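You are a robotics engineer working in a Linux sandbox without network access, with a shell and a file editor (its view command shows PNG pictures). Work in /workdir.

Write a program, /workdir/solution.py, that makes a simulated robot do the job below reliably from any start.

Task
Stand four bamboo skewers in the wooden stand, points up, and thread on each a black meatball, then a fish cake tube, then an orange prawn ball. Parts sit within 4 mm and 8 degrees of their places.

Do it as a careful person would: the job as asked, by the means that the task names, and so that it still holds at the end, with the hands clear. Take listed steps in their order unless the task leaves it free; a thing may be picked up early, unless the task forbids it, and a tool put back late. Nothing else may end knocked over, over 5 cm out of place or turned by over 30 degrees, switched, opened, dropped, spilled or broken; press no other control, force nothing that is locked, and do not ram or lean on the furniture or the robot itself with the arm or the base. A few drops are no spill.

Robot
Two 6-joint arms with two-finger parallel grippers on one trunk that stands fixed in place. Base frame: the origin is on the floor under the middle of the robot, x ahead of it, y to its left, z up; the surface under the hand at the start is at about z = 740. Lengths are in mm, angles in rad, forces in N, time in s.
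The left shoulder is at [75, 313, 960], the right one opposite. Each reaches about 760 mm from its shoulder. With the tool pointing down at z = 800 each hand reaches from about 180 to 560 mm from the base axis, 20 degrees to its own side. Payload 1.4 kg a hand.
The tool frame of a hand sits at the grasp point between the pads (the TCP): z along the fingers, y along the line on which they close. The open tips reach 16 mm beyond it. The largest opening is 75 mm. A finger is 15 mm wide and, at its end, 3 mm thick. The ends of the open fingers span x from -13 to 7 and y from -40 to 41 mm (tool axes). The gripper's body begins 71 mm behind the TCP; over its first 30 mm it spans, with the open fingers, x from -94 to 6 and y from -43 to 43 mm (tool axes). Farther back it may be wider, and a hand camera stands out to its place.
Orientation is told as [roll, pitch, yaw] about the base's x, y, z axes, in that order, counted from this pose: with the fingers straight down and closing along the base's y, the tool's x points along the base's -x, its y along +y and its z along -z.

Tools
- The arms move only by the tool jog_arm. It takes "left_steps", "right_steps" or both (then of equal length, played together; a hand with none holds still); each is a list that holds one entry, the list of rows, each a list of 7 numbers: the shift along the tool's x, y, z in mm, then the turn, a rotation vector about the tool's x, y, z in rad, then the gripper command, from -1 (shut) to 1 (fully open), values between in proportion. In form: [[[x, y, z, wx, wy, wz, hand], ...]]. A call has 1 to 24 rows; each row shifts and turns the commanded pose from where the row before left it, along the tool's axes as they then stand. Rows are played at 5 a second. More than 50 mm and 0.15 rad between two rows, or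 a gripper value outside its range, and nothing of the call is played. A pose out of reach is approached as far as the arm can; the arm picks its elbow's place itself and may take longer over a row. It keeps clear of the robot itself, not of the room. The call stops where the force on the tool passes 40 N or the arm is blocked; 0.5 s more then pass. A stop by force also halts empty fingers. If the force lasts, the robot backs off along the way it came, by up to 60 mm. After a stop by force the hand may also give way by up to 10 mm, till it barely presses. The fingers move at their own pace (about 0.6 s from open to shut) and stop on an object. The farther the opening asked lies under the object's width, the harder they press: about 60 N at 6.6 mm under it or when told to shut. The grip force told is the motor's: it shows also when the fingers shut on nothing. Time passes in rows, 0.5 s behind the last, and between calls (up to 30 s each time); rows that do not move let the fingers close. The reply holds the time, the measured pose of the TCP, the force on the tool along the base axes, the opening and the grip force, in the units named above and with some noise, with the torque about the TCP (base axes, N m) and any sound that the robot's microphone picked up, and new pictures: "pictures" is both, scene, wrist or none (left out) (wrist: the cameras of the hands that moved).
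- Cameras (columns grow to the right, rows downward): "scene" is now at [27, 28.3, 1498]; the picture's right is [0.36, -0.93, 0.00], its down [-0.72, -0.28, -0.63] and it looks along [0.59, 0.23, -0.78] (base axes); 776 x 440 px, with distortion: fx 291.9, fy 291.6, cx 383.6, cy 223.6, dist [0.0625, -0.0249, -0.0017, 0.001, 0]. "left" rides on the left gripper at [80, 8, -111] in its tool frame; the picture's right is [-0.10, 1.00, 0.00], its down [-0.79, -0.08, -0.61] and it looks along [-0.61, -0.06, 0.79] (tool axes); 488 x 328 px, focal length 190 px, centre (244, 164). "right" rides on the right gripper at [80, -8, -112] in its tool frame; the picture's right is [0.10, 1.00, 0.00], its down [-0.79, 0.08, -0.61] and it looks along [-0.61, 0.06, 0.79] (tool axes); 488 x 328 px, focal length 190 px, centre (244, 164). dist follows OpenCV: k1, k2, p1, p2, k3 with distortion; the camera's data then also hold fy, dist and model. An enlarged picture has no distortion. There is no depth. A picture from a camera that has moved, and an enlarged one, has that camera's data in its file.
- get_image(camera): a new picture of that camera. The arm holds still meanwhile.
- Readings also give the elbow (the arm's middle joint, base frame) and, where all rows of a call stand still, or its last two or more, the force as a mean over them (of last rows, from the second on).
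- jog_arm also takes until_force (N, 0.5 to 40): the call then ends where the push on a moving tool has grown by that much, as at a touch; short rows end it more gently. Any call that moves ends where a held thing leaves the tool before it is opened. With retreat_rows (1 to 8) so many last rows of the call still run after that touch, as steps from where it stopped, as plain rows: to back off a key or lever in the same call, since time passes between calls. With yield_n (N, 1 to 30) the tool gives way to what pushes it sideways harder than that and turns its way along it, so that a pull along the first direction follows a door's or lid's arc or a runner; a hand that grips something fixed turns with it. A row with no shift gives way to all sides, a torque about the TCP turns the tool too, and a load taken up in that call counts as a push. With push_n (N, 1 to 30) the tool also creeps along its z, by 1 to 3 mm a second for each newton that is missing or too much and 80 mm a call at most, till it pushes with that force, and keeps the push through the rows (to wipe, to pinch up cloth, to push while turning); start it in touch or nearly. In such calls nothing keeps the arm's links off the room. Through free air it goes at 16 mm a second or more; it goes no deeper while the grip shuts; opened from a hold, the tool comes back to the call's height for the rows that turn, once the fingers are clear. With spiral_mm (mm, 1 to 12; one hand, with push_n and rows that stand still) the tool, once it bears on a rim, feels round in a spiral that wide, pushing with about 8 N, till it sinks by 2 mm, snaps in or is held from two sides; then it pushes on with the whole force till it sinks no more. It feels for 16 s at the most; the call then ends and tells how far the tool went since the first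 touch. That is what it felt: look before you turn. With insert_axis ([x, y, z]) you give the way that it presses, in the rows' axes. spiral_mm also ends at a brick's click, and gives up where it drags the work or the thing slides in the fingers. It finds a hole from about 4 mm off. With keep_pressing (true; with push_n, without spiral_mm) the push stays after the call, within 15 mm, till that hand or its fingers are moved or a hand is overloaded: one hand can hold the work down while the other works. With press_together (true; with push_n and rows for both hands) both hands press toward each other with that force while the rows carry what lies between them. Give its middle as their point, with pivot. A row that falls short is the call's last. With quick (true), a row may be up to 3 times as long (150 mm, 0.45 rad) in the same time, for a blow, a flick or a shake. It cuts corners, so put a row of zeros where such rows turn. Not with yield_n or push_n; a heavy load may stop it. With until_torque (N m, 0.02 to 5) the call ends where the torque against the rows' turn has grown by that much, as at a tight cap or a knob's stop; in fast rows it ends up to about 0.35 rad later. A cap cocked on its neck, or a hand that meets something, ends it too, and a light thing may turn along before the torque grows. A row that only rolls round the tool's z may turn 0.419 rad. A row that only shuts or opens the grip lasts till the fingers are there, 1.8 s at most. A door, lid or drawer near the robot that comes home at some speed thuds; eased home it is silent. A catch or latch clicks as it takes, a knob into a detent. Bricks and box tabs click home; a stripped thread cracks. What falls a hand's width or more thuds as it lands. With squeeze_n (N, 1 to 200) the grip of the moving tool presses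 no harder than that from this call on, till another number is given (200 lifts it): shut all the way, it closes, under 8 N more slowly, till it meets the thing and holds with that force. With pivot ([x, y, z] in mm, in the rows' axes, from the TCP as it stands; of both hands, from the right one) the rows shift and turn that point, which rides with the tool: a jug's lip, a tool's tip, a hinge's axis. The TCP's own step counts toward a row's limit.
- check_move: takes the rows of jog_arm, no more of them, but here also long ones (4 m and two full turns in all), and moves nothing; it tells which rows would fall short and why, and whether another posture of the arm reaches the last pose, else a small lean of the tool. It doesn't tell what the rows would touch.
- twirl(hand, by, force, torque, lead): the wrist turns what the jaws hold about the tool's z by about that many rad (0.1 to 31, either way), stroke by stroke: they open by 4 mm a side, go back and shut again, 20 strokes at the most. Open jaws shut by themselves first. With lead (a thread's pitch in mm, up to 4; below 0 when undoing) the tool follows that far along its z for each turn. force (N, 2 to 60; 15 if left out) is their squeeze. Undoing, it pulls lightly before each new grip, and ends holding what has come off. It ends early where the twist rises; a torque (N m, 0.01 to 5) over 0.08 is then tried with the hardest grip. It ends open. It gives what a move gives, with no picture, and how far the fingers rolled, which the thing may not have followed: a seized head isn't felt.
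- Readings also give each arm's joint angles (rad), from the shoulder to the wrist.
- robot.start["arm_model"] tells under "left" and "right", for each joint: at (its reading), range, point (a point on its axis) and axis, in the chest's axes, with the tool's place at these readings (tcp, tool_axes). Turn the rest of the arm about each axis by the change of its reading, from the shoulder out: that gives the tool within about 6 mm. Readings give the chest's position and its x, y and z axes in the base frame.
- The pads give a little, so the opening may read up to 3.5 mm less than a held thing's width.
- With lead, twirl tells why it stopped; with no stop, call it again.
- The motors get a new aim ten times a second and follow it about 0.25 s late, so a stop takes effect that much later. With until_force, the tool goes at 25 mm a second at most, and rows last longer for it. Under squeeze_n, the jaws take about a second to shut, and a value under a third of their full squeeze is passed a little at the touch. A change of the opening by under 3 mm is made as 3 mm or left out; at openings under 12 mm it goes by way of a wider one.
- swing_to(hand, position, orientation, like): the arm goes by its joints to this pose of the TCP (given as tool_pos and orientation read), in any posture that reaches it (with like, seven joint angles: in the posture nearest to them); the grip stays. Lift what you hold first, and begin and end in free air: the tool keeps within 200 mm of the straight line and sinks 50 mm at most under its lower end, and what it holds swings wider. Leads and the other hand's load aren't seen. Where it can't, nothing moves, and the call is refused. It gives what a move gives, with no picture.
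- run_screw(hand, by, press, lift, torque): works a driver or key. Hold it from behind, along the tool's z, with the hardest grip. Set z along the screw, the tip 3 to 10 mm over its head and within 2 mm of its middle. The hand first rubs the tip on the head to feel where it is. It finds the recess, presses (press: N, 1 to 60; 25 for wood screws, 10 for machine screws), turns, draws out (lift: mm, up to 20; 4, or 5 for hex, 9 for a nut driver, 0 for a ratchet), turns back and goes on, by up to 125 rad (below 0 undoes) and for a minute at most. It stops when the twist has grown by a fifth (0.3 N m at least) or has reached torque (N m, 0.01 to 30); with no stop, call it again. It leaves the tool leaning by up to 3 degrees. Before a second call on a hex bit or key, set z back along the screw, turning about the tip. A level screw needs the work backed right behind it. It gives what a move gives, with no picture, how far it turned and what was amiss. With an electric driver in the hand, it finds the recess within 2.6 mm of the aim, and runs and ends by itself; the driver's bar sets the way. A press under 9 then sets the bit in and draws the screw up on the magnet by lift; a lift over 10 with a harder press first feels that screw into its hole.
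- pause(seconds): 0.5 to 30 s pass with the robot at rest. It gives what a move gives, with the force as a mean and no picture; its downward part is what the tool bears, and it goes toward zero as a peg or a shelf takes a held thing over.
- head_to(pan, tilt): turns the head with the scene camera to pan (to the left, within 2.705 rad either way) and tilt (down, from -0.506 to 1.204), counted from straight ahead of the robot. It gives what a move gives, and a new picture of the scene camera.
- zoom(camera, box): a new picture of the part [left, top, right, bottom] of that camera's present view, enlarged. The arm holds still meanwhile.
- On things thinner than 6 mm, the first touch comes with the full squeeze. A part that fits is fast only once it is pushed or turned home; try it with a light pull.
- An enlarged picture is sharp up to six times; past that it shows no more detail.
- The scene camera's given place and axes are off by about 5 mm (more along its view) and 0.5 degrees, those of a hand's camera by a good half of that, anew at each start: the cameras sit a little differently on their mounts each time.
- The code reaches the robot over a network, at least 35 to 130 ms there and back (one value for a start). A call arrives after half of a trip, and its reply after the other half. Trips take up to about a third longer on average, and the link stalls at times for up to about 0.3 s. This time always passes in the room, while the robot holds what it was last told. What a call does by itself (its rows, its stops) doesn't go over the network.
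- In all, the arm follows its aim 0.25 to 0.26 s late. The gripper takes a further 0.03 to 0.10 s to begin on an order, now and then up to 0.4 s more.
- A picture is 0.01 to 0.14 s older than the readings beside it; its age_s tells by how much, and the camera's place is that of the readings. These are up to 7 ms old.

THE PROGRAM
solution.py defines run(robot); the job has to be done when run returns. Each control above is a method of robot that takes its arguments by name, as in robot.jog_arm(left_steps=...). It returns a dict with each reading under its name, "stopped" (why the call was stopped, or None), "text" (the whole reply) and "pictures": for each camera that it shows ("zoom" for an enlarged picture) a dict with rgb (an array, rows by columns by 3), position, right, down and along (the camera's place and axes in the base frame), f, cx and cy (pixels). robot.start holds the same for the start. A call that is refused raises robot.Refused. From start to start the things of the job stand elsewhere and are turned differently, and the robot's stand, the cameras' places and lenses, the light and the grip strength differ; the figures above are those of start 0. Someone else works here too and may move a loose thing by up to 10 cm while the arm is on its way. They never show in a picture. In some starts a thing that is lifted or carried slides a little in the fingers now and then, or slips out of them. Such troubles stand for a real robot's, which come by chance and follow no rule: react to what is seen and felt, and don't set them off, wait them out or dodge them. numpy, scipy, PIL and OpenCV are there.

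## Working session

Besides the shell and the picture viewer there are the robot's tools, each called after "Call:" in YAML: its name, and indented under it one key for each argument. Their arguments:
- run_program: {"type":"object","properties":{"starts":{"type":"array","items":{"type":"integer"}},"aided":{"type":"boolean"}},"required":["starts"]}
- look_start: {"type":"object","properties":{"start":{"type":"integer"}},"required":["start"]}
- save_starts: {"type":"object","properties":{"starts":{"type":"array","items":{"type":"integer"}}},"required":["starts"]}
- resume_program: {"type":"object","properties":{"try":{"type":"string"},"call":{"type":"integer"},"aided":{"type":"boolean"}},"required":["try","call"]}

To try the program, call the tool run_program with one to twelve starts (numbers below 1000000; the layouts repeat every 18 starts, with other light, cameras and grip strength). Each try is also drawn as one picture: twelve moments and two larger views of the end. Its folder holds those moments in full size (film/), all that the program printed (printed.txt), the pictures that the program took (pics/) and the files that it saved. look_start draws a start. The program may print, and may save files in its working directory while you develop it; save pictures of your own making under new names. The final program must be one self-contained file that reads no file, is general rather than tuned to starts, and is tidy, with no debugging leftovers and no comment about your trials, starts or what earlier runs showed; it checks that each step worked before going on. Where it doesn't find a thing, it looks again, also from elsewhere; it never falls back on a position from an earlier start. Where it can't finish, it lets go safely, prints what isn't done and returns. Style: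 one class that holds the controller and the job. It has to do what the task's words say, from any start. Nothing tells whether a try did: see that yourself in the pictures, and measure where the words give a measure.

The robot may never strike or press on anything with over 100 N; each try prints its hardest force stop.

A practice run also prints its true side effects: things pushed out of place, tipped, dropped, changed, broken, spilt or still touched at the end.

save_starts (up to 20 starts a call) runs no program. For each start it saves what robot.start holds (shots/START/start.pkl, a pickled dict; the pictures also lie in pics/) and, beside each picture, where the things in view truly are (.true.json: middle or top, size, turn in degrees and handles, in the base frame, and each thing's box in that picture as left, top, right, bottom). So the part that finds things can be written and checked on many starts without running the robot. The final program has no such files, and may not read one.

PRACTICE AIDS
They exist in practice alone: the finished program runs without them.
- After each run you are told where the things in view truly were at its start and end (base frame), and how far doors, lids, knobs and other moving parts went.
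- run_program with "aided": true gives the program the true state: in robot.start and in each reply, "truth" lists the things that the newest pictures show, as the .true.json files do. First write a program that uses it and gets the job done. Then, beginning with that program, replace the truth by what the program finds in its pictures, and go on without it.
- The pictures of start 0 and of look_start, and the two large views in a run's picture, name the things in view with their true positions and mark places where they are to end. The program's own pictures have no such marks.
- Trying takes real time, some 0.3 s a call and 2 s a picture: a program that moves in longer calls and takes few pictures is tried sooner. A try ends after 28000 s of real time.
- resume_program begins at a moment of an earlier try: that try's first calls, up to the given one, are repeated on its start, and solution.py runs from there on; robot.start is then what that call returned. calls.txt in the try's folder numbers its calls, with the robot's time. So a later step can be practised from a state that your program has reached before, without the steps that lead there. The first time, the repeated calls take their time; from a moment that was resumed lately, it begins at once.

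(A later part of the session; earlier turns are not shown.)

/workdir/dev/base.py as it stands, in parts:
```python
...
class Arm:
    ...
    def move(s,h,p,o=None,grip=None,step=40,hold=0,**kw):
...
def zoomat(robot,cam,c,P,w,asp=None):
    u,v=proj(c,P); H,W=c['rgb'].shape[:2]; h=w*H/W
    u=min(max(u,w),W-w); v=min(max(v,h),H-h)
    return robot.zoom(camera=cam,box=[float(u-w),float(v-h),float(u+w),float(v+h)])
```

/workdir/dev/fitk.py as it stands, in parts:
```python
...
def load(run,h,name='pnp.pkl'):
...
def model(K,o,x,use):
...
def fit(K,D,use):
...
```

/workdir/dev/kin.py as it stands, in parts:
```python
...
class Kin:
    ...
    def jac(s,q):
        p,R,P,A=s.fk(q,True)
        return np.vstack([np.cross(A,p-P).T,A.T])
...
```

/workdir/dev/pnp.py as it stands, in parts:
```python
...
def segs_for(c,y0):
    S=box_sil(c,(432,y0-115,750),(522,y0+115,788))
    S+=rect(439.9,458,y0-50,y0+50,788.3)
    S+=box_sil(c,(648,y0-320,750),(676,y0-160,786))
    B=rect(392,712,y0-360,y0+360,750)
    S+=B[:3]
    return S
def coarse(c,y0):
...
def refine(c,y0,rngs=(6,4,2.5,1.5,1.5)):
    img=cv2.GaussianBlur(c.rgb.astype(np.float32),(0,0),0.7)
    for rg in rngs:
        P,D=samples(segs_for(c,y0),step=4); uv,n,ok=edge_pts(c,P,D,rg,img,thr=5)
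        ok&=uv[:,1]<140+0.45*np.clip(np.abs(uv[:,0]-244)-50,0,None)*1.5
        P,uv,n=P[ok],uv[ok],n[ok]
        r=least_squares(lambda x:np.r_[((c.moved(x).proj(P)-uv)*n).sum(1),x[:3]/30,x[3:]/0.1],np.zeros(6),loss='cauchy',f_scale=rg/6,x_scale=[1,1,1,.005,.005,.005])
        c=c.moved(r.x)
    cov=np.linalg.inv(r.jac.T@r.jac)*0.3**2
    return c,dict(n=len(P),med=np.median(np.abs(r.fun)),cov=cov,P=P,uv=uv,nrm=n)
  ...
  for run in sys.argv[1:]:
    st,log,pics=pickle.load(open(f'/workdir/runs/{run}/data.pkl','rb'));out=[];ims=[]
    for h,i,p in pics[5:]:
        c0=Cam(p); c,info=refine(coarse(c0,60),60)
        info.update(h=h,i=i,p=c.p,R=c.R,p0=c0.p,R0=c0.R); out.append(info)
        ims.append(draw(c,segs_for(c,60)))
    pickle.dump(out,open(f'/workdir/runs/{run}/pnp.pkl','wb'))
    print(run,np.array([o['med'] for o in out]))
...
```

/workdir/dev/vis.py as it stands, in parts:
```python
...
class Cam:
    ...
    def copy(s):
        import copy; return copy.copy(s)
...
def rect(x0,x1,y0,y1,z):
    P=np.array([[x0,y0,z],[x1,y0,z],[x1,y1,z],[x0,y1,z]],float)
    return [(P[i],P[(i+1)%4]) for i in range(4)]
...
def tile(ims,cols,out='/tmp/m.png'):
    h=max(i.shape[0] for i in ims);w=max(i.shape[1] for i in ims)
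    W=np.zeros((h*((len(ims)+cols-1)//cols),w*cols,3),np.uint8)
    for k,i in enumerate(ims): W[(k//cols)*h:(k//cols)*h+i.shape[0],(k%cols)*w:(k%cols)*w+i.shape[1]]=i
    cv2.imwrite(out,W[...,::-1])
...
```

```bash
cd /workdir; python3 - <<'E'
s=open('dev/pnp.py').read()
s=s.replace("(432,y0-115,750),(522,y0+115,788))\n    S+=rect(439.9,458,y0-50,y0+50,788.3)","(432.1,y0-115,751.9),(521.9,y0+115,787.5))\n    S+=rect(439.85,458.15,y0-50.25,y0+50.25,788.15)")
s=s.replace("(648,y0-320,750),(676,y0-160,786)","(648,y0-320,750.3),(676,y0-160.4,785.7)").replace("rect(392,712,y0-360,y0+360,750)","rect(393,710.6,y0-359,y0+359,749.7)")
s=s.replace("c.rgb.astype(np.float32),(0,0),0.7)","255*(c.rgb.astype(np.float32)/255)**1.5,(0,0),0.7)")
s=s.replace("c0=Cam(p); c,info=refine(coarse(c0,60),60)","""c0=Cam(p); o=old[len(out)]; c=c0.copy(); c.p,c.R=MK[h](o); c,info=refine(c,60,(4,2.5,1.5,1.5))""")
s=s.replace("out=[];ims=[]","""out=[];ims=[];old=[];MK={}
    import fitk
    for h in ('right','left'):
        K,D=fitk.load(run,h);x,_,_=fitk.fit(K,D,'gbsw');old+=D;MK[h]=(lambda o,K=K,x=x:fitk.model(K,o,x,'gbsw'))""").replace("/pnp.pkl','wb'","/pnp2.pkl','wb'")
open('dev/pnp2.py','w').write(s)
E
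python3 dev/pnp2.py 005_start1 005_start2 >/dev/null; cat > /tmp/c.py <<'E'
import sys; sys.path.insert(0,'/workdir/dev')
from fitk import *
import fitk
for run in ['005_start1','005_start2']:
  for h in ['right','left']:
    K,D=load(run,h,'pnp2.pkl')
    T=np.array([K.jac(o['q']).T@np.r_[o['F'][:3]/1000,o['F'][3:]] for o in D]);G=np.array([o['qc']-o['q'] for o in D])
    fits=[np.polyfit(T[:,j],G[:,j]*1000,1) for j in range(6)]
    print(run,h,'mrad/Nm',np.array([f[0] for f in fits]),'bias',np.array([f[1] for f in fits]),'res',np.array([np.std(G[:,j]*1000-np.polyval(fits[j],T[:,j])) for j in range(6)]))
    for use in ['w','gw','gbw','gbsw']:
        x,E,c=fit(K,D,use)
        print('  ',use.ljust(5),'cost %.0f'%c,'med|e| pos',np.median(np.abs(E[:,:3]),0),'rot',np.median(np.abs(E[:,3:]),0)*57.3)
        if use in('gbsw',): print('    off',x[:6]*57.3,'he',x[6:9],x[9:12]*57.3,'\n    g',x[12:18]*57.3,'b',x[18:24]*57.3,'s',x[24:30]*100,'w',x[30:33],x[33:]*57.3)
E
python3 /tmp/c.py
```

```text
005_start1 right mrad/Nm [ -5.27   4.07  -4.49   3.22   6.48 -47.5 ] bias [ 3.69 -2.7  -2.23  1.7   2.57  1.07] res [ 4.33 12.59  8.32  8.65  6.78  5.31]
   w     cost 207 med|e| pos [0.42 0.56 0.16] rot [0.05 0.05 0.12]
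   gw    cost 183 med|e| pos [0.35 0.51 0.13] rot [0.04 0.04 0.12]
   gbw   cost 138 med|e| pos [0.36 0.41 0.16] rot [0.04 0.03 0.08]
   gbsw  cost 134 med|e| pos [0.37 0.4  0.13] rot [0.03 0.03 0.06]
    off [ 0.24  0.6   0.5  -2.21  0.49  0.54] he [-2.59 -0.11 -0.16] [0.15 0.19 0.16] 
    g [-0.    0.05 -0.    0.35  0.19  0.14] b [-0.1  -0.04 -0.01 -0.02 -0.11 -0.08] s [-0.46  0.2   0.3   0.35 -0.4  -0.34] w [-2.68 -0.69 10.79] [ 0.04 -1.33 -0.09]
005_start1 left mrad/Nm [ -4.89  12.45  -6.71   4.93  -8.24 -41.01] bias [ 1.38 -2.81 -0.46  2.71  1.32  3.36] res [ 4.84 13.63 10.03  9.88  6.91  5.4 ]
   w     cost 112 med|e| pos [0.19 0.56 0.45] rot [0.08 0.06 0.14]
   gw    cost 88 med|e| pos [0.21 0.32 0.32] rot [0.04 0.05 0.15]
   gbw   cost 50 med|e| pos [0.18 0.25 0.21] rot [0.03 0.02 0.07]
   gbsw  cost 48 med|e| pos [0.16 0.3  0.25] rot [0.03 0.03 0.06]
    off [-1.48  0.46  1.    1.56 -2.34  6.32] he [-1.36 -1.99  2.01] [ 0.11  0.05 -0.08] 
    g [-0.    0.01 -0.06  0.52  1.95  0.02] b [-0.14 -0.07 -0.03 -0.03 -0.09 -0.07] s [-0.03  0.3  -0.14  0.35  1.21 -0.2 ] w [9.35 2.93 2.89] [ 0.29 -1.07 -0.9 ]
005_start2 right mrad/Nm [ -3.05   6.88  -4.07   2.28 -13.25 -42.11] bias [ 0.08 -0.83 -6.03  4.11  1.89 -0.08] res [ 3.46 11.75  8.84  8.17  6.7   4.81]
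   w     cost 239 med|e| pos [0.43 0.58 0.28] rot [0.06 0.05 0.12]
   gw    cost 213 med|e| pos [0.35 0.51 0.23] rot [0.04 0.05 0.14]
   gbw   cost 141 med|e| pos [0.24 0.34 0.2 ] rot [0.04 0.04 0.06]
   gbsw  cost 140 med|e| pos [0.3  0.36 0.18] rot [0.04 0.04 0.06]
    off [ 0.37 -0.05 -0.01 -0.52  1.01 -0.87] he [2.57 0.27 0.08] [-0.26  0.52 -0.16] 
    g [ 0.    0.08  0.03  0.16 -0.18  0.12] b [-0.16 -0.04 -0.01 -0.02 -0.12 -0.08] s [ 0.06 -0.14  0.15 -0.07 -0.53 -0.1 ] w [0.65 1.58 6.32] [-0.04 -1.16 -0.07]
005_start2 left mrad/Nm [ -7.32  11.86  -5.33   2.92  -8.53 -30.14] bias [ 1.45 -6.07 -0.24  5.17  1.2   0.03] res [ 5.22 11.03 13.05 11.64  7.49  5.33]
   w     cost 106 med|e| pos [0.37 0.58 0.49] rot [0.07 0.07 0.14]
   gw    cost 84 med|e| pos [0.31 0.36 0.34] rot [0.03 0.06 0.15]
   gbw   cost 30 med|e| pos [0.14 0.25 0.2 ] rot [0.03 0.03 0.03]
   gbsw  cost 29 med|e| pos [0.14 0.24 0.22] rot [0.03 0.03 0.03]
    off [-0.62  0.42 -0.14  0.4  -1.68  0.92] he [ 0.78 -0.62 -1.39] [-0.27 -0.02 -0.11] 
    g [0.   0.04 0.02 0.3  0.67 0.02] b [-0.17 -0.05 -0.03 -0.   -0.09 -0.04] s [-0.09  0.18  0.25  0.23 -0.17 -0.  ] w [3.06 1.48 4.81] [ 0.08 -0.96 -0.33]
```

```bash
cd /workdir; cat dev/base.py > solution.py; cat >> solution.py <<'E'
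def run(robot):
    a=Arm(robot); a.show=lambda h:None
    a.move('left',[250,470,1000],[0,0,0.5])
    a.move('right',[250,-470,1000],[0,0,-0.5])
    r=robot.head_to(pan=0.0,tilt=0.95)
    c=r['pictures']['scene']; pics=[c]
    w=c['f']*0.62
    pics.append(zoomat(robot,'scene',c,(480,40,750),w)['pictures']['zoom'])
    for y in (260,-170):
        pics.append(zoomat(robot,'scene',c,(490,y,750),c['f']*0.36)['pictures']['zoom'])
    pickle.dump((pics,a.last.get('truth'),r.get('truth')),open('data.pkl','wb'))
E
```

```text
(no output)
```

Call:
run_program:
  starts: [0,3,4,6,9,13,16,17]
  aided: true

```text
start 0: the program ran to its end; ended at 6 s after 6 calls; force stops 0; side effects: none; picture: runs/006_start0/film.png
truly, at the start (base frame, mm): bamboo skewer middle [662.0, -70.0, 834.0], turned -90.0 degrees; pierced meatball middle [543.0, 436.0, 762.0], turned -56.0 degrees; fish cake tube middle [655.0, 237.0, 763.0], turned -42.0 degrees; pierced prawn ball middle [369.0, -72.0, 752.0], turned -72.0 degrees; bamboo skewer middle [662.0, -110.0, 834.0], turned -90.0 degrees; pierced meatball middle [445.0, 402.0, 762.0], turned -11.0 degrees; fish cake tube middle [554.0, 374.0, 763.0], turned -69.0 degrees; pierced prawn ball middle [363.0, -125.0, 752.0], turned 166.0 degrees; bamboo skewer middle [662.0, -150.0, 834.0], turned -90.0 degrees; pierced meatball middle [308.0, 303.0, 752.0], turned -160.0 degrees; fish cake tube middle [628.0, 182.0, 763.0], turned 49.0 degrees; pierced prawn ball middle [375.0, 99.0, 752.0], turned -7.0 degrees; bamboo skewer middle [662.0, -190.0, 834.0], turned -90.0 degrees; pierced meatball middle [513.0, 306.0, 762.0], turned -142.0 degrees; fish cake tube middle [612.0, 448.0, 763.0], turned 129.0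 degrees; pierced prawn ball middle [379.0, -19.0, 752.0], turned -126.0 degrees
truly, at the end (base frame, mm): bamboo skewer middle [662.0, -70.0, 834.0], turned -90.0 degrees; pierced meatball middle [543.0, 436.0, 762.0], turned -56.0 degrees; fish cake tube middle [655.0, 237.0, 763.0], turned -42.0 degrees; pierced prawn ball middle [369.0, -72.0, 752.0], turned -72.0 degrees; bamboo skewer middle [662.0, -110.0, 834.0], turned -90.0 degrees; pierced meatball middle [445.0, 402.0, 762.0], turned -11.0 degrees; fish cake tube middle [554.0, 374.0, 763.0], turned -69.0 degrees; pierced prawn ball middle [363.0, -125.0, 752.0], turned 166.0 degrees; bamboo skewer middle [662.0, -150.0, 834.0], turned -90.0 degrees; pierced meatball middle [308.0, 303.0, 752.0], turned -160.0 degrees; fish cake tube middle [628.0, 182.0, 763.0], turned 49.0 degrees; pierced prawn ball middle [375.0, 99.0, 752.0], turned -7.0 degrees; bamboo skewer middle [662.0, -190.0, 834.0], turned -90.0 degrees; pierced meatball middle [513.0, 306.0, 762.0], turned -142.0 degrees; fish cake tube middle [612.0, 448.0, 763.0], turned 129.0 degrees; pierced prawn ball middle [379.0, -19.0, 752.0], turned -126.0 degrees

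start 3: the program ran to its end; ended at 5 s after 6 calls; force stops 0; side effects: none; picture: runs/006_start3/film.png
truly, at the start (base frame, mm): bamboo skewer middle [662.0, -120.0, 834.0], turned -90.0 degrees; pierced meatball middle [507.0, 398.0, 762.0], turned 172.0 degrees; fish cake tube middle [609.0, 230.0, 763.0], turned -39.0 degrees; pierced prawn ball middle [344.0, -187.0, 752.0], turned -18.0 degrees; bamboo skewer middle [662.0, -160.0, 834.0], turned -90.0 degrees; pierced meatball middle [395.0, 98.0, 762.0], turned 9.0 degrees; pierced prawn ball middle [400.0, -203.0, 762.0], turned 151.0 degrees; bamboo skewer middle [662.0, -200.0, 834.0], turned -90.0 degrees; pierced meatball middle [397.0, 314.0, 762.0], turned -24.0 degrees; fish cake tube middle [609.0, -71.0, 763.0], turned 74.0 degrees; pierced prawn ball middle [352.0, -80.0, 752.0], turned -17.0 degrees; bamboo skewer middle [662.0, -240.0, 834.0], turned -90.0 degrees; fish cake tube middle [625.0, 361.0, 763.0], turned -114.0 degrees; pierced prawn ball middle [515.0, -122.0, 762.0], turned -36.0 degrees; skewer stand middle [477.0, 60.0, 769.0], turned -90.0 degrees; white work board middle [552.0, 60.0, 763.0], turned -90.0 degrees
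truly, at the end (base frame, mm): bamboo skewer middle [662.0, -120.0, 834.0], turned -90.0 degrees; pierced meatball middle [507.0, 398.0, 762.0], turned 172.0 degrees; fish cake tube middle [609.0, 230.0, 763.0], turned -39.0 degrees; pierced prawn ball middle [344.0, -187.0, 752.0], turned -18.0 degrees; bamboo skewer middle [662.0, -160.0, 834.0], turned -90.0 degrees; pierced meatball middle [395.0, 98.0, 762.0], turned 9.0 degrees; fish cake tube middle [577.0, 293.0, 763.0], turned 160.0 degrees; pierced prawn ball middle [400.0, -203.0, 762.0], turned 151.0 degrees; bamboo skewer middle [662.0, -200.0, 834.0], turned -90.0 degrees; pierced meatball middle [397.0, 314.0, 762.0], turned -24.0 degrees; fish cake tube middle [609.0, -71.0, 763.0], turned 74.0 degrees; pierced prawn ball middle [352.0, -80.0, 752.0], turned -17.0 degrees; bamboo skewer middle [662.0, -240.0, 834.0], turned -90.0 degrees; pierced meatball middle [501.0, 243.0, 762.0], turned 119.0 degrees; fish cake tube middle [625.0, 361.0, 763.0], turned -114.0 degrees; pierced prawn ball middle [515.0, -122.0, 762.0], turned -36.0 degrees

start 4: the program ran to its end; ended at 6 s after 6 calls; force stops 0; side effects: none; picture: runs/006_start4/film.png
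truly, at the start (base frame, mm): bamboo skewer middle [662.0, -220.0, 834.0], turned -90.0 degrees; pierced meatball middle [406.0, 128.0, 762.0], turned -128.0 degrees; fish cake tube middle [575.0, -101.0, 763.0], turned 49.0 degrees; pierced prawn ball middle [353.0, -186.0, 752.0], turned -43.0 degrees; bamboo skewer middle [662.0, -260.0, 834.0], turned -90.0 degrees; pierced meatball middle [379.0, 210.0, 753.0], turned -159.0 degrees; fish cake tube middle [556.0, 262.0, 763.0], turned 45.0 degrees; pierced prawn ball middle [491.0, -239.0, 762.0], turned 83.0 degrees; bamboo skewer middle [662.0, -300.0, 834.0], turned -90.0 degrees; pierced meatball middle [459.0, 268.0, 762.0], turned 18.0 degrees; fish cake tube middle [582.0, 50.0, 763.0], turned -88.0 degrees; pierced prawn ball middle [367.0, -272.0, 752.0], turned 95.0 degrees; bamboo skewer middle [662.0, -340.0, 834.0], turned -90.0 degrees; pierced meatball middle [531.0, 184.0, 762.0], turned -121.0 degrees; fish cake tube middle [593.0, 304.0, 763.0], turned 148.0 degrees; pierced prawn ball middle [438.0, -205.0, 762.0], turned 10.0 degrees
truly, at the end (base frame, mm): bamboo skewer middle [662.0, -220.0, 834.0], turned -90.0 degrees; pierced meatball middle [406.0, 128.0, 762.0], turned -128.0 degrees; fish cake tube middle [575.0, -101.0, 763.0], turned 49.0 degrees; pierced prawn ball middle [353.0, -186.0, 752.0], turned -43.0 degrees; bamboo skewer middle [662.0, -260.0, 834.0], turned -90.0 degrees; pierced meatball middle [379.0, 210.0, 753.0], turned -159.0 degrees; fish cake tube middle [556.0, 262.0, 763.0], turned 45.0 degrees; pierced prawn ball middle [491.0, -239.0, 762.0], turned 83.0 degrees; bamboo skewer middle [662.0, -300.0, 834.0], turned -90.0 degrees; pierced meatball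 middle [459.0, 268.0, 762.0], turned 18.0 degrees; fish cake tube middle [582.0, 50.0, 763.0], turned -88.0 degrees; pierced prawn ball middle [367.0, -272.0, 752.0], turned 95.0 degrees; bamboo skewer middle [662.0, -340.0, 834.0], turned -90.0 degrees; pierced meatball middle [531.0, 184.0, 762.0], turned -121.0 degrees; fish cake tube middle [593.0, 304.0, 763.0], turned 148.0 degrees; pierced prawn ball middle [438.0, -205.0, 762.0], turned 10.0 degrees

start 6: the program ran to its end; ended at 7 s after 6 calls; force stops 0; side effects: none; picture: runs/006_start6/film.png
truly, at the start (base frame, mm): bamboo skewer middle [662.0, -120.0, 834.0], turned -90.0 degrees; pierced meatball middle [416.0, 274.0, 762.0], turned 7.0 degrees; fish cake tube middle [684.0, 121.0, 763.0], turned -120.0 degrees; pierced prawn ball middle [400.0, -142.0, 762.0], turned 157.0 degrees; bamboo skewer middle [662.0, -160.0, 834.0], turned -90.0 degrees; pierced meatball middle [532.0, 392.0, 762.0], turned -157.0 degrees; fish cake tube middle [549.0, 293.0, 763.0], turned -68.0 degrees; pierced prawn ball middle [348.0, 69.0, 752.0], turned 29.0 degrees; bamboo skewer middle [662.0, -200.0, 834.0], turned -90.0 degrees; pierced meatball middle [417.0, 329.0, 762.0], turned -162.0 degrees; fish cake tube middle [700.0, 39.0, 763.0], turned -96.0 degrees; pierced prawn ball middle [348.0, -187.0, 752.0], turned 17.0 degrees; bamboo skewer middle [662.0, -240.0, 834.0], turned -90.0 degrees; pierced meatball middle [338.0, 245.0, 752.0], turned -160.0 degrees; fish cake tube middle [689.0, 289.0, 763.0], turned -40.0 degrees; pierced prawn ball middle [463.0, -162.0, 762.0], turned 153.0 degrees
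truly, at the end (base frame, mm): bamboo skewer middle [662.0, -120.0, 834.0], turned -90.0 degrees; pierced meatball middle [416.0, 274.0, 762.0], turned 7.0 degrees; fish cake tube middle [684.0, 121.0, 763.0], turned -120.0 degrees; pierced prawn ball middle [400.0, -142.0, 762.0], turned 157.0 degrees; bamboo skewer middle [662.0, -160.0, 834.0], turned -90.0 degrees; pierced meatball middle [532.0, 392.0, 762.0], turned -157.0 degrees; fish cake tube middle [549.0, 293.0, 763.0], turned -68.0 degrees; pierced prawn ball middle [348.0, 69.0, 752.0], turned 29.0 degrees; bamboo skewer middle [662.0, -200.0, 834.0], turned -90.0 degrees; pierced meatball middle [417.0, 329.0, 762.0], turned -162.0 degrees; fish cake tube middle [700.0, 39.0, 763.0], turned -96.0 degrees; pierced prawn ball middle [348.0, -187.0, 752.0], turned 17.0 degrees; bamboo skewer middle [662.0, -240.0, 834.0], turned -90.0 degrees; pierced meatball middle [338.0, 245.0, 752.0], turned -160.0 degrees; fish cake tube middle [689.0, 289.0, 763.0], turned -40.0 degrees; pierced prawn ball middle [463.0, -162.0, 762.0], turned 153.0 degrees

start 9: the program ran to its end; ended at 5 s after 6 calls; force stops 0; side effects: none; picture: runs/006_start9/film.png
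truly, at the start (base frame, mm): bamboo skewer middle [662.0, -220.0, 834.0], turned -90.0 degrees; pierced meatball middle [446.0, 169.0, 762.0], turned -175.0 degrees; fish cake tube middle [695.0, 84.0, 763.0], turned 162.0 degrees; pierced prawn ball middle [338.0, -110.0, 752.0], turned -49.0 degrees; bamboo skewer middle [662.0, -260.0, 834.0], turned -90.0 degrees; pierced meatball middle [398.0, 220.0, 762.0], turned 179.0 degrees; fish cake tube middle [552.0, 221.0, 763.0], turned -53.0 degrees; pierced prawn ball middle [490.0, -219.0, 762.0], turned -117.0 degrees; bamboo skewer middle [662.0, -300.0, 834.0], turned -90.0 degrees; pierced meatball middle [497.0, 278.0, 762.0], turned -171.0 degrees; fish cake tube middle [693.0, -48.0, 763.0], turned -83.0 degrees; pierced prawn ball middle [348.0, -158.0, 752.0], turned 19.0 degrees; bamboo skewer middle [662.0, -340.0, 834.0], turned -90.0 degrees; pierced meatball middle [344.0, 265.0, 752.0], turned 89.0 degrees; fish cake tube middle [647.0, 272.0, 763.0], turned 78.0 degrees; pierced prawn ball middle [343.0, -286.0, 753.0], turned -163.0 degrees
truly, at the end (base frame, mm): bamboo skewer middle [662.0, -220.0, 834.0], turned -90.0 degrees; pierced meatball middle [446.0, 169.0, 762.0], turned -175.0 degrees; fish cake tube middle [695.0, 84.0, 763.0], turned 162.0 degrees; pierced prawn ball middle [338.0, -110.0, 752.0], turned -49.0 degrees; bamboo skewer middle [662.0, -260.0, 834.0], turned -90.0 degrees; pierced meatball middle [398.0, 220.0, 762.0], turned 179.0 degrees; fish cake tube middle [552.0, 221.0, 763.0], turned -53.0 degrees; pierced prawn ball middle [490.0, -219.0, 762.0], turned -117.0 degrees; bamboo skewer middle [662.0, -300.0, 834.0], turned -90.0 degrees; pierced meatball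 middle [497.0, 278.0, 762.0], turned -171.0 degrees; fish cake tube middle [693.0, -48.0, 763.0], turned -83.0 degrees; pierced prawn ball middle [348.0, -158.0, 752.0], turned 19.0 degrees; bamboo skewer middle [662.0, -340.0, 834.0], turned -90.0 degrees; pierced meatball middle [344.0, 265.0, 752.0], turned 89.0 degrees; fish cake tube middle [647.0, 272.0, 763.0], turned 78.0 degrees; pierced prawn ball middle [343.0, -286.0, 753.0], turned -163.0 degrees

start 13: the program ran to its end; ended at 5 s after 6 calls; force stops 0; side effects: none; picture: runs/006_start13/film.png
truly, at the start (base frame, mm): bamboo skewer middle [662.0, -70.0, 834.0], turned -90.0 degrees; pierced meatball middle [365.0, 252.0, 752.0], turned 169.0 degrees; fish cake tube middle [619.0, 228.0, 763.0], turned 95.0 degrees; pierced prawn ball middle [349.0, 52.0, 752.0], turned -75.0 degrees; bamboo skewer middle [662.0, -110.0, 834.0], turned -90.0 degrees; pierced meatball middle [395.0, 349.0, 762.0], turned -63.0 degrees; pierced prawn ball middle [526.0, -119.0, 762.0], turned 117.0 degrees; bamboo skewer middle [662.0, -150.0, 834.0], turned -90.0 degrees; pierced meatball middle [408.0, 401.0, 762.0], turned 125.0 degrees; fish cake tube middle [689.0, 194.0, 763.0], turned 172.0 degrees; pierced prawn ball middle [487.0, -48.0, 762.0], turned 15.0 degrees; bamboo skewer middle [662.0, -190.0, 834.0], turned -90.0 degrees; pierced meatball middle [374.0, 149.0, 752.0], turned -14.0 degrees; pierced prawn ball middle [375.0, -15.0, 752.0], turned 179.0 degrees; skewer stand middle [477.0, 110.0, 769.0], turned -90.0 degrees; white work board middle [552.0, 110.0, 763.0], turned -90.0 degrees
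truly, at the end (base frame, mm): bamboo skewer middle [662.0, -70.0, 834.0], turned -90.0 degrees; pierced meatball middle [365.0, 252.0, 752.0], turned 169.0 degrees; fish cake tube middle [619.0, 228.0, 763.0], turned 95.0 degrees; pierced prawn ball middle [349.0, 52.0, 752.0], turned -75.0 degrees; bamboo skewer middle [662.0, -110.0, 834.0], turned -90.0 degrees; pierced meatball middle [395.0, 349.0, 762.0], turned -63.0 degrees; fish cake tube middle [548.0, 409.0, 763.0], turned -140.0 degrees; pierced prawn ball middle [526.0, -119.0, 762.0], turned 117.0 degrees; bamboo skewer middle [662.0, -150.0, 834.0], turned -90.0 degrees; pierced meatball middle [408.0, 401.0, 762.0], turned 125.0 degrees; fish cake tube middle [689.0, 194.0, 763.0], turned 172.0 degrees; pierced prawn ball middle [487.0, -48.0, 762.0], turned 15.0 degrees; bamboo skewer middle [662.0, -190.0, 834.0], turned -90.0 degrees; pierced meatball middle [374.0, 149.0, 752.0], turned -14.0 degrees; fish cake tube middle [651.0, 448.0, 763.0], turned -111.0 degrees; pierced prawn ball middle [375.0, -15.0, 752.0], turned 179.0 degrees

start 16: the program ran to its end; ended at 6 s after 6 calls; force stops 0; side effects: none; picture: runs/006_start16/film.png
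truly, at the start (base frame, mm): bamboo skewer middle [662.0, -220.0, 834.0], turned -90.0 degrees; pierced meatball middle [337.0, 19.0, 753.0], turned -147.0 degrees; fish cake tube middle [555.0, -177.0, 763.0], turned -66.0 degrees; pierced prawn ball middle [440.0, -324.0, 762.0], turned 122.0 degrees; bamboo skewer middle [662.0, -260.0, 834.0], turned -90.0 degrees; pierced meatball middle [341.0, 63.0, 752.0], turned 85.0 degrees; fish cake tube middle [555.0, 297.0, 763.0], turned 42.0 degrees; pierced prawn ball middle [373.0, -233.0, 752.0], turned -170.0 degrees; bamboo skewer middle [662.0, -300.0, 834.0], turned -90.0 degrees; pierced meatball middle [356.0, 141.0, 752.0], turned -178.0 degrees; fish cake tube middle [613.0, -50.0, 763.0], turned -3.0 degrees; pierced prawn ball middle [329.0, -340.0, 753.0], turned 125.0 degrees; bamboo skewer middle [662.0, -340.0, 834.0], turned -90.0 degrees; pierced meatball middle [413.0, 246.0, 762.0], turned 77.0 degrees; fish cake tube middle [695.0, 222.0, 763.0], turned 136.0 degrees; pierced prawn ball middle [343.0, -130.0, 752.0], turned 10.0 degrees
truly, at the end (base frame, mm): bamboo skewer middle [662.0, -220.0, 834.0], turned -90.0 degrees; pierced meatball middle [337.0, 19.0, 753.0], turned -147.0 degrees; fish cake tube middle [555.0, -177.0, 763.0], turned -66.0 degrees; pierced prawn ball middle [440.0, -324.0, 762.0], turned 122.0 degrees; bamboo skewer middle [662.0, -260.0, 834.0], turned -90.0 degrees; pierced meatball middle [341.0, 63.0, 752.0], turned 85.0 degrees; fish cake tube middle [555.0, 297.0, 763.0], turned 42.0 degrees; pierced prawn ball middle [373.0, -233.0, 752.0], turned -170.0 degrees; bamboo skewer middle [662.0, -300.0, 834.0], turned -90.0 degrees; pierced meatball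 middle [356.0, 141.0, 752.0], turned -178.0 degrees; fish cake tube middle [613.0, -50.0, 763.0], turned -3.0 degrees; pierced prawn ball middle [329.0, -340.0, 753.0], turned 125.0 degrees; bamboo skewer middle [662.0, -340.0, 834.0], turned -90.0 degrees; pierced meatball middle [413.0, 246.0, 762.0], turned 77.0 degrees; fish cake tube middle [695.0, 222.0, 763.0], turned 136.0 degrees; pierced prawn ball middle [343.0, -130.0, 752.0], turned 10.0 degrees

start 17: the program ran to its end; ended at 5 s after 6 calls; force stops 0; side effects: none; picture: runs/006_start17/film.png
truly, at the start (base frame, mm): bamboo skewer middle [662.0, -120.0, 834.0], turned -90.0 degrees; pierced meatball middle [355.0, 296.0, 752.0], turned 162.0 degrees; fish cake tube middle [641.0, -7.0, 763.0], turned 0.0 degrees; pierced prawn ball middle [366.0, -96.0, 753.0], turned -73.0 degrees; bamboo skewer middle [662.0, -160.0, 834.0], turned -90.0 degrees; pierced meatball middle [350.0, 112.0, 752.0], turned -123.0 degrees; fish cake tube middle [550.0, 286.0, 763.0], turned -4.0 degrees; pierced prawn ball middle [349.0, -225.0, 752.0], turned -97.0 degrees; bamboo skewer middle [662.0, -200.0, 834.0], turned -90.0 degrees; pierced meatball middle [490.0, 334.0, 762.0], turned 104.0 degrees; fish cake tube middle [582.0, 174.0, 763.0], turned -170.0 degrees; pierced prawn ball middle [343.0, -112.0, 752.0], turned 176.0 degrees; bamboo skewer middle [662.0, -240.0, 834.0], turned -90.0 degrees; pierced meatball middle [402.0, 244.0, 762.0], turned -4.0 degrees; fish cake tube middle [689.0, 372.0, 763.0], turned 170.0 degrees; pierced prawn ball middle [328.0, -51.0, 753.0], turned 89.0 degrees
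truly, at the end (base frame, mm): bamboo skewer middle [662.0, -120.0, 834.0], turned -90.0 degrees; pierced meatball middle [355.0, 296.0, 752.0], turned 162.0 degrees; fish cake tube middle [641.0, -7.0, 763.0], turned 0.0 degrees; pierced prawn ball middle [366.0, -96.0, 753.0], turned -73.0 degrees; bamboo skewer middle [662.0, -160.0, 834.0], turned -90.0 degrees; pierced meatball middle [350.0, 112.0, 752.0], turned -123.0 degrees; fish cake tube middle [550.0, 286.0, 763.0], turned -4.0 degrees; pierced prawn ball middle [349.0, -225.0, 752.0], turned -97.0 degrees; bamboo skewer middle [662.0, -200.0, 834.0], turned -90.0 degrees; pierced meatball middle [490.0, 334.0, 762.0], turned 104.0 degrees; fish cake tube middle [582.0, 174.0, 763.0], turned -170.0 degrees; pierced prawn ball middle [343.0, -112.0, 752.0], turned 176.0 degrees; bamboo skewer middle [662.0, -240.0, 834.0], turned -90.0 degrees; pierced meatball middle [402.0, 244.0, 762.0], turned -4.0 degrees; fish cake tube middle [689.0, 372.0, 763.0], turned 170.0 degrees; pierced prawn ball middle [328.0, -51.0, 753.0], turned 89.0 degrees
```

```bash
cd /workdir; python3 - <<'E'
import sys; sys.path.insert(0,'/workdir/dev')
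from vis import *
import pickle
np.set_printoptions(precision=2,suppress=True,linewidth=220)
ims=[]
for s in [0,4,6,13,16,17]:
    pics,t1,t2=pickle.load(open(f'runs/006_start{s}/data.pkl','rb'))
    ims.append(pics[1]['rgb'])
tile(ims,2)
print(type(t2), str(t2)[:300])
E
```

```text
<class 'list'> [{'name': 'bamboo skewer', 'centre': [662.0, -120.0, 834.0], 'size': [11.0, 4.0, 148.0], 'yaw': -90.0, 'tilt': 0, 'foot_top_z': [760.0, 908.0]}, {'name': 'pierced meatball', 'centre': [355.0, 296.0, 752.0], 'size': [27.0, 26.0, 25.0], 'yaw': 162.0, 'tilt': 0, 'foot_top_z': [740.0, 765.0]}, {'name': 
```

View /tmp/m.png

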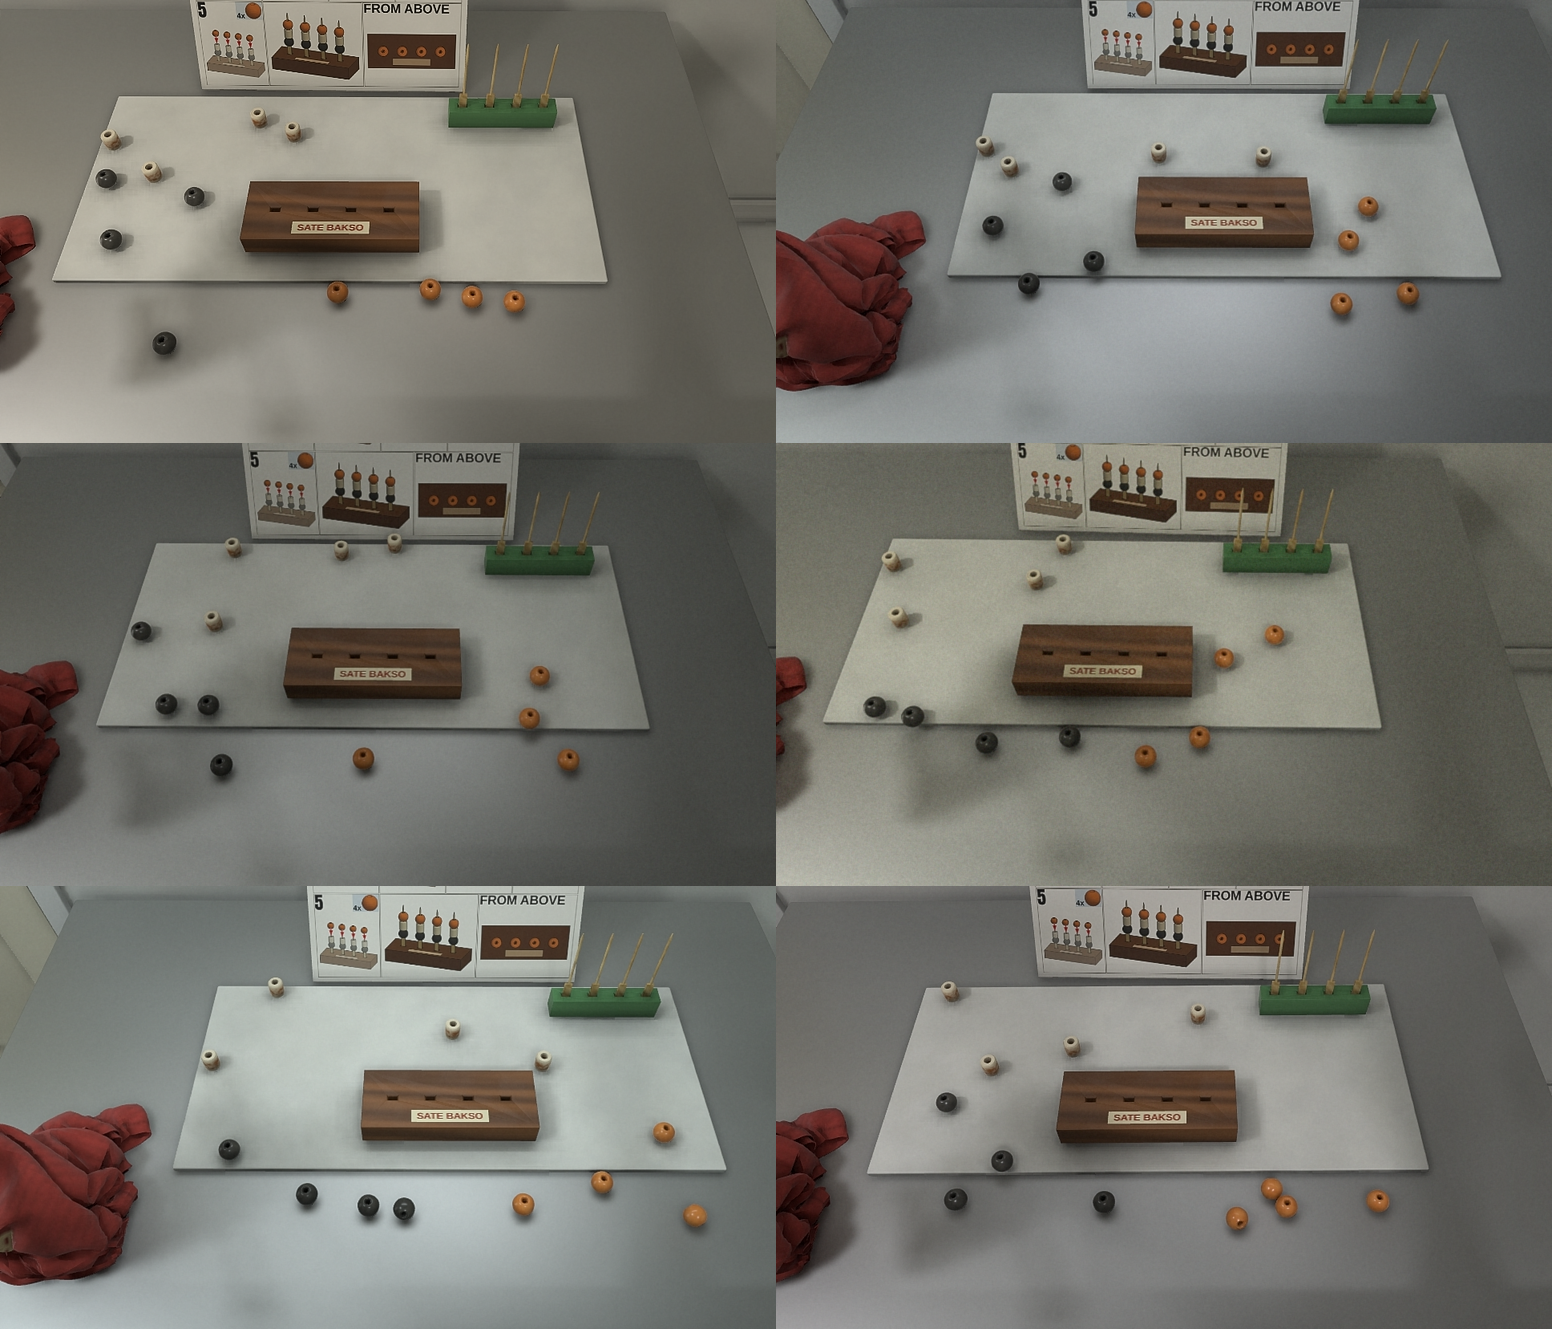

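```bash
cd /workdir; python3 - <<'E'
import json
for s in range(18):
    T={}
    for c in ['scene','left','right']:
        for t in json.load(open(f'shots/{s}/pics/000_{c}.true.json'))['things']:
            T[(t['name'],tuple(t['centre']))]=t
    print(s,[(t['name'][8:12],[int(v) for v in t['centre']],t.get('tilt'),t.get('size')) for t in T.values() if t.get('tilt',0)!=0], set(k for t in T.values() for k in t if 'ball' in t['name'])-{'name','centre','size','yaw','tilt','foot_top_z','box'} or '')
E
```

```text
0 [] 
1 [] 
2 [('praw', [352, -32, 752], 180, [27.0, 26.0, 25.0])] 
3 [('praw', [352, -80, 752], 180, [27.0, 26.0, 25.0])] 
4 [('meat', [379, 210, 753], 7, [27.0, 26.0, 25.0])] 
5 [('meat', [336, 184, 753], 121, [27.0, 26.0, 25.0])] 
6 [] 
7 [('praw', [346, -19, 752], 180, [27.0, 26.0, 25.0])] 
8 [('praw', [349, -160, 752], 180, [27.0, 26.0, 25.0])] 
9 [('meat', [344, 265, 752], 180, [27.0, 26.0, 25.0]), ('praw', [343, -286, 753], 59, [27.0, 26.0, 25.0])] 
10 [('meat', [341, 155, 753], 121, [27.0, 26.0, 25.0])] 
11 [('meat', [329, 235, 753], 121, [27.0, 26.0, 25.0])] 
12 [('meat', [340, 74, 753], 121, [27.0, 26.0, 25.0]), ('praw', [358, -193, 753], 121, [27.0, 26.0, 25.0])] 
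13 [] 
14 [('praw', [379, -159, 753], 11, [27.0, 26.0, 25.0]), ('praw', [335, -244, 753], 121, [27.0, 26.0, 25.0])] 
15 [('meat', [340, 292, 753], 121, [27.0, 26.0, 25.0])] 
16 [('meat', [337, 19, 753], 121, [27.0, 26.0, 25.0]), ('praw', [329, -340, 753], 81, [27.0, 26.0, 25.0])] 
17 [('praw', [366, -96, 753], 121, [27.0, 26.0, 25.0]), ('praw', [328, -51, 753], 121, [27.0, 26.0, 25.0])] 
```

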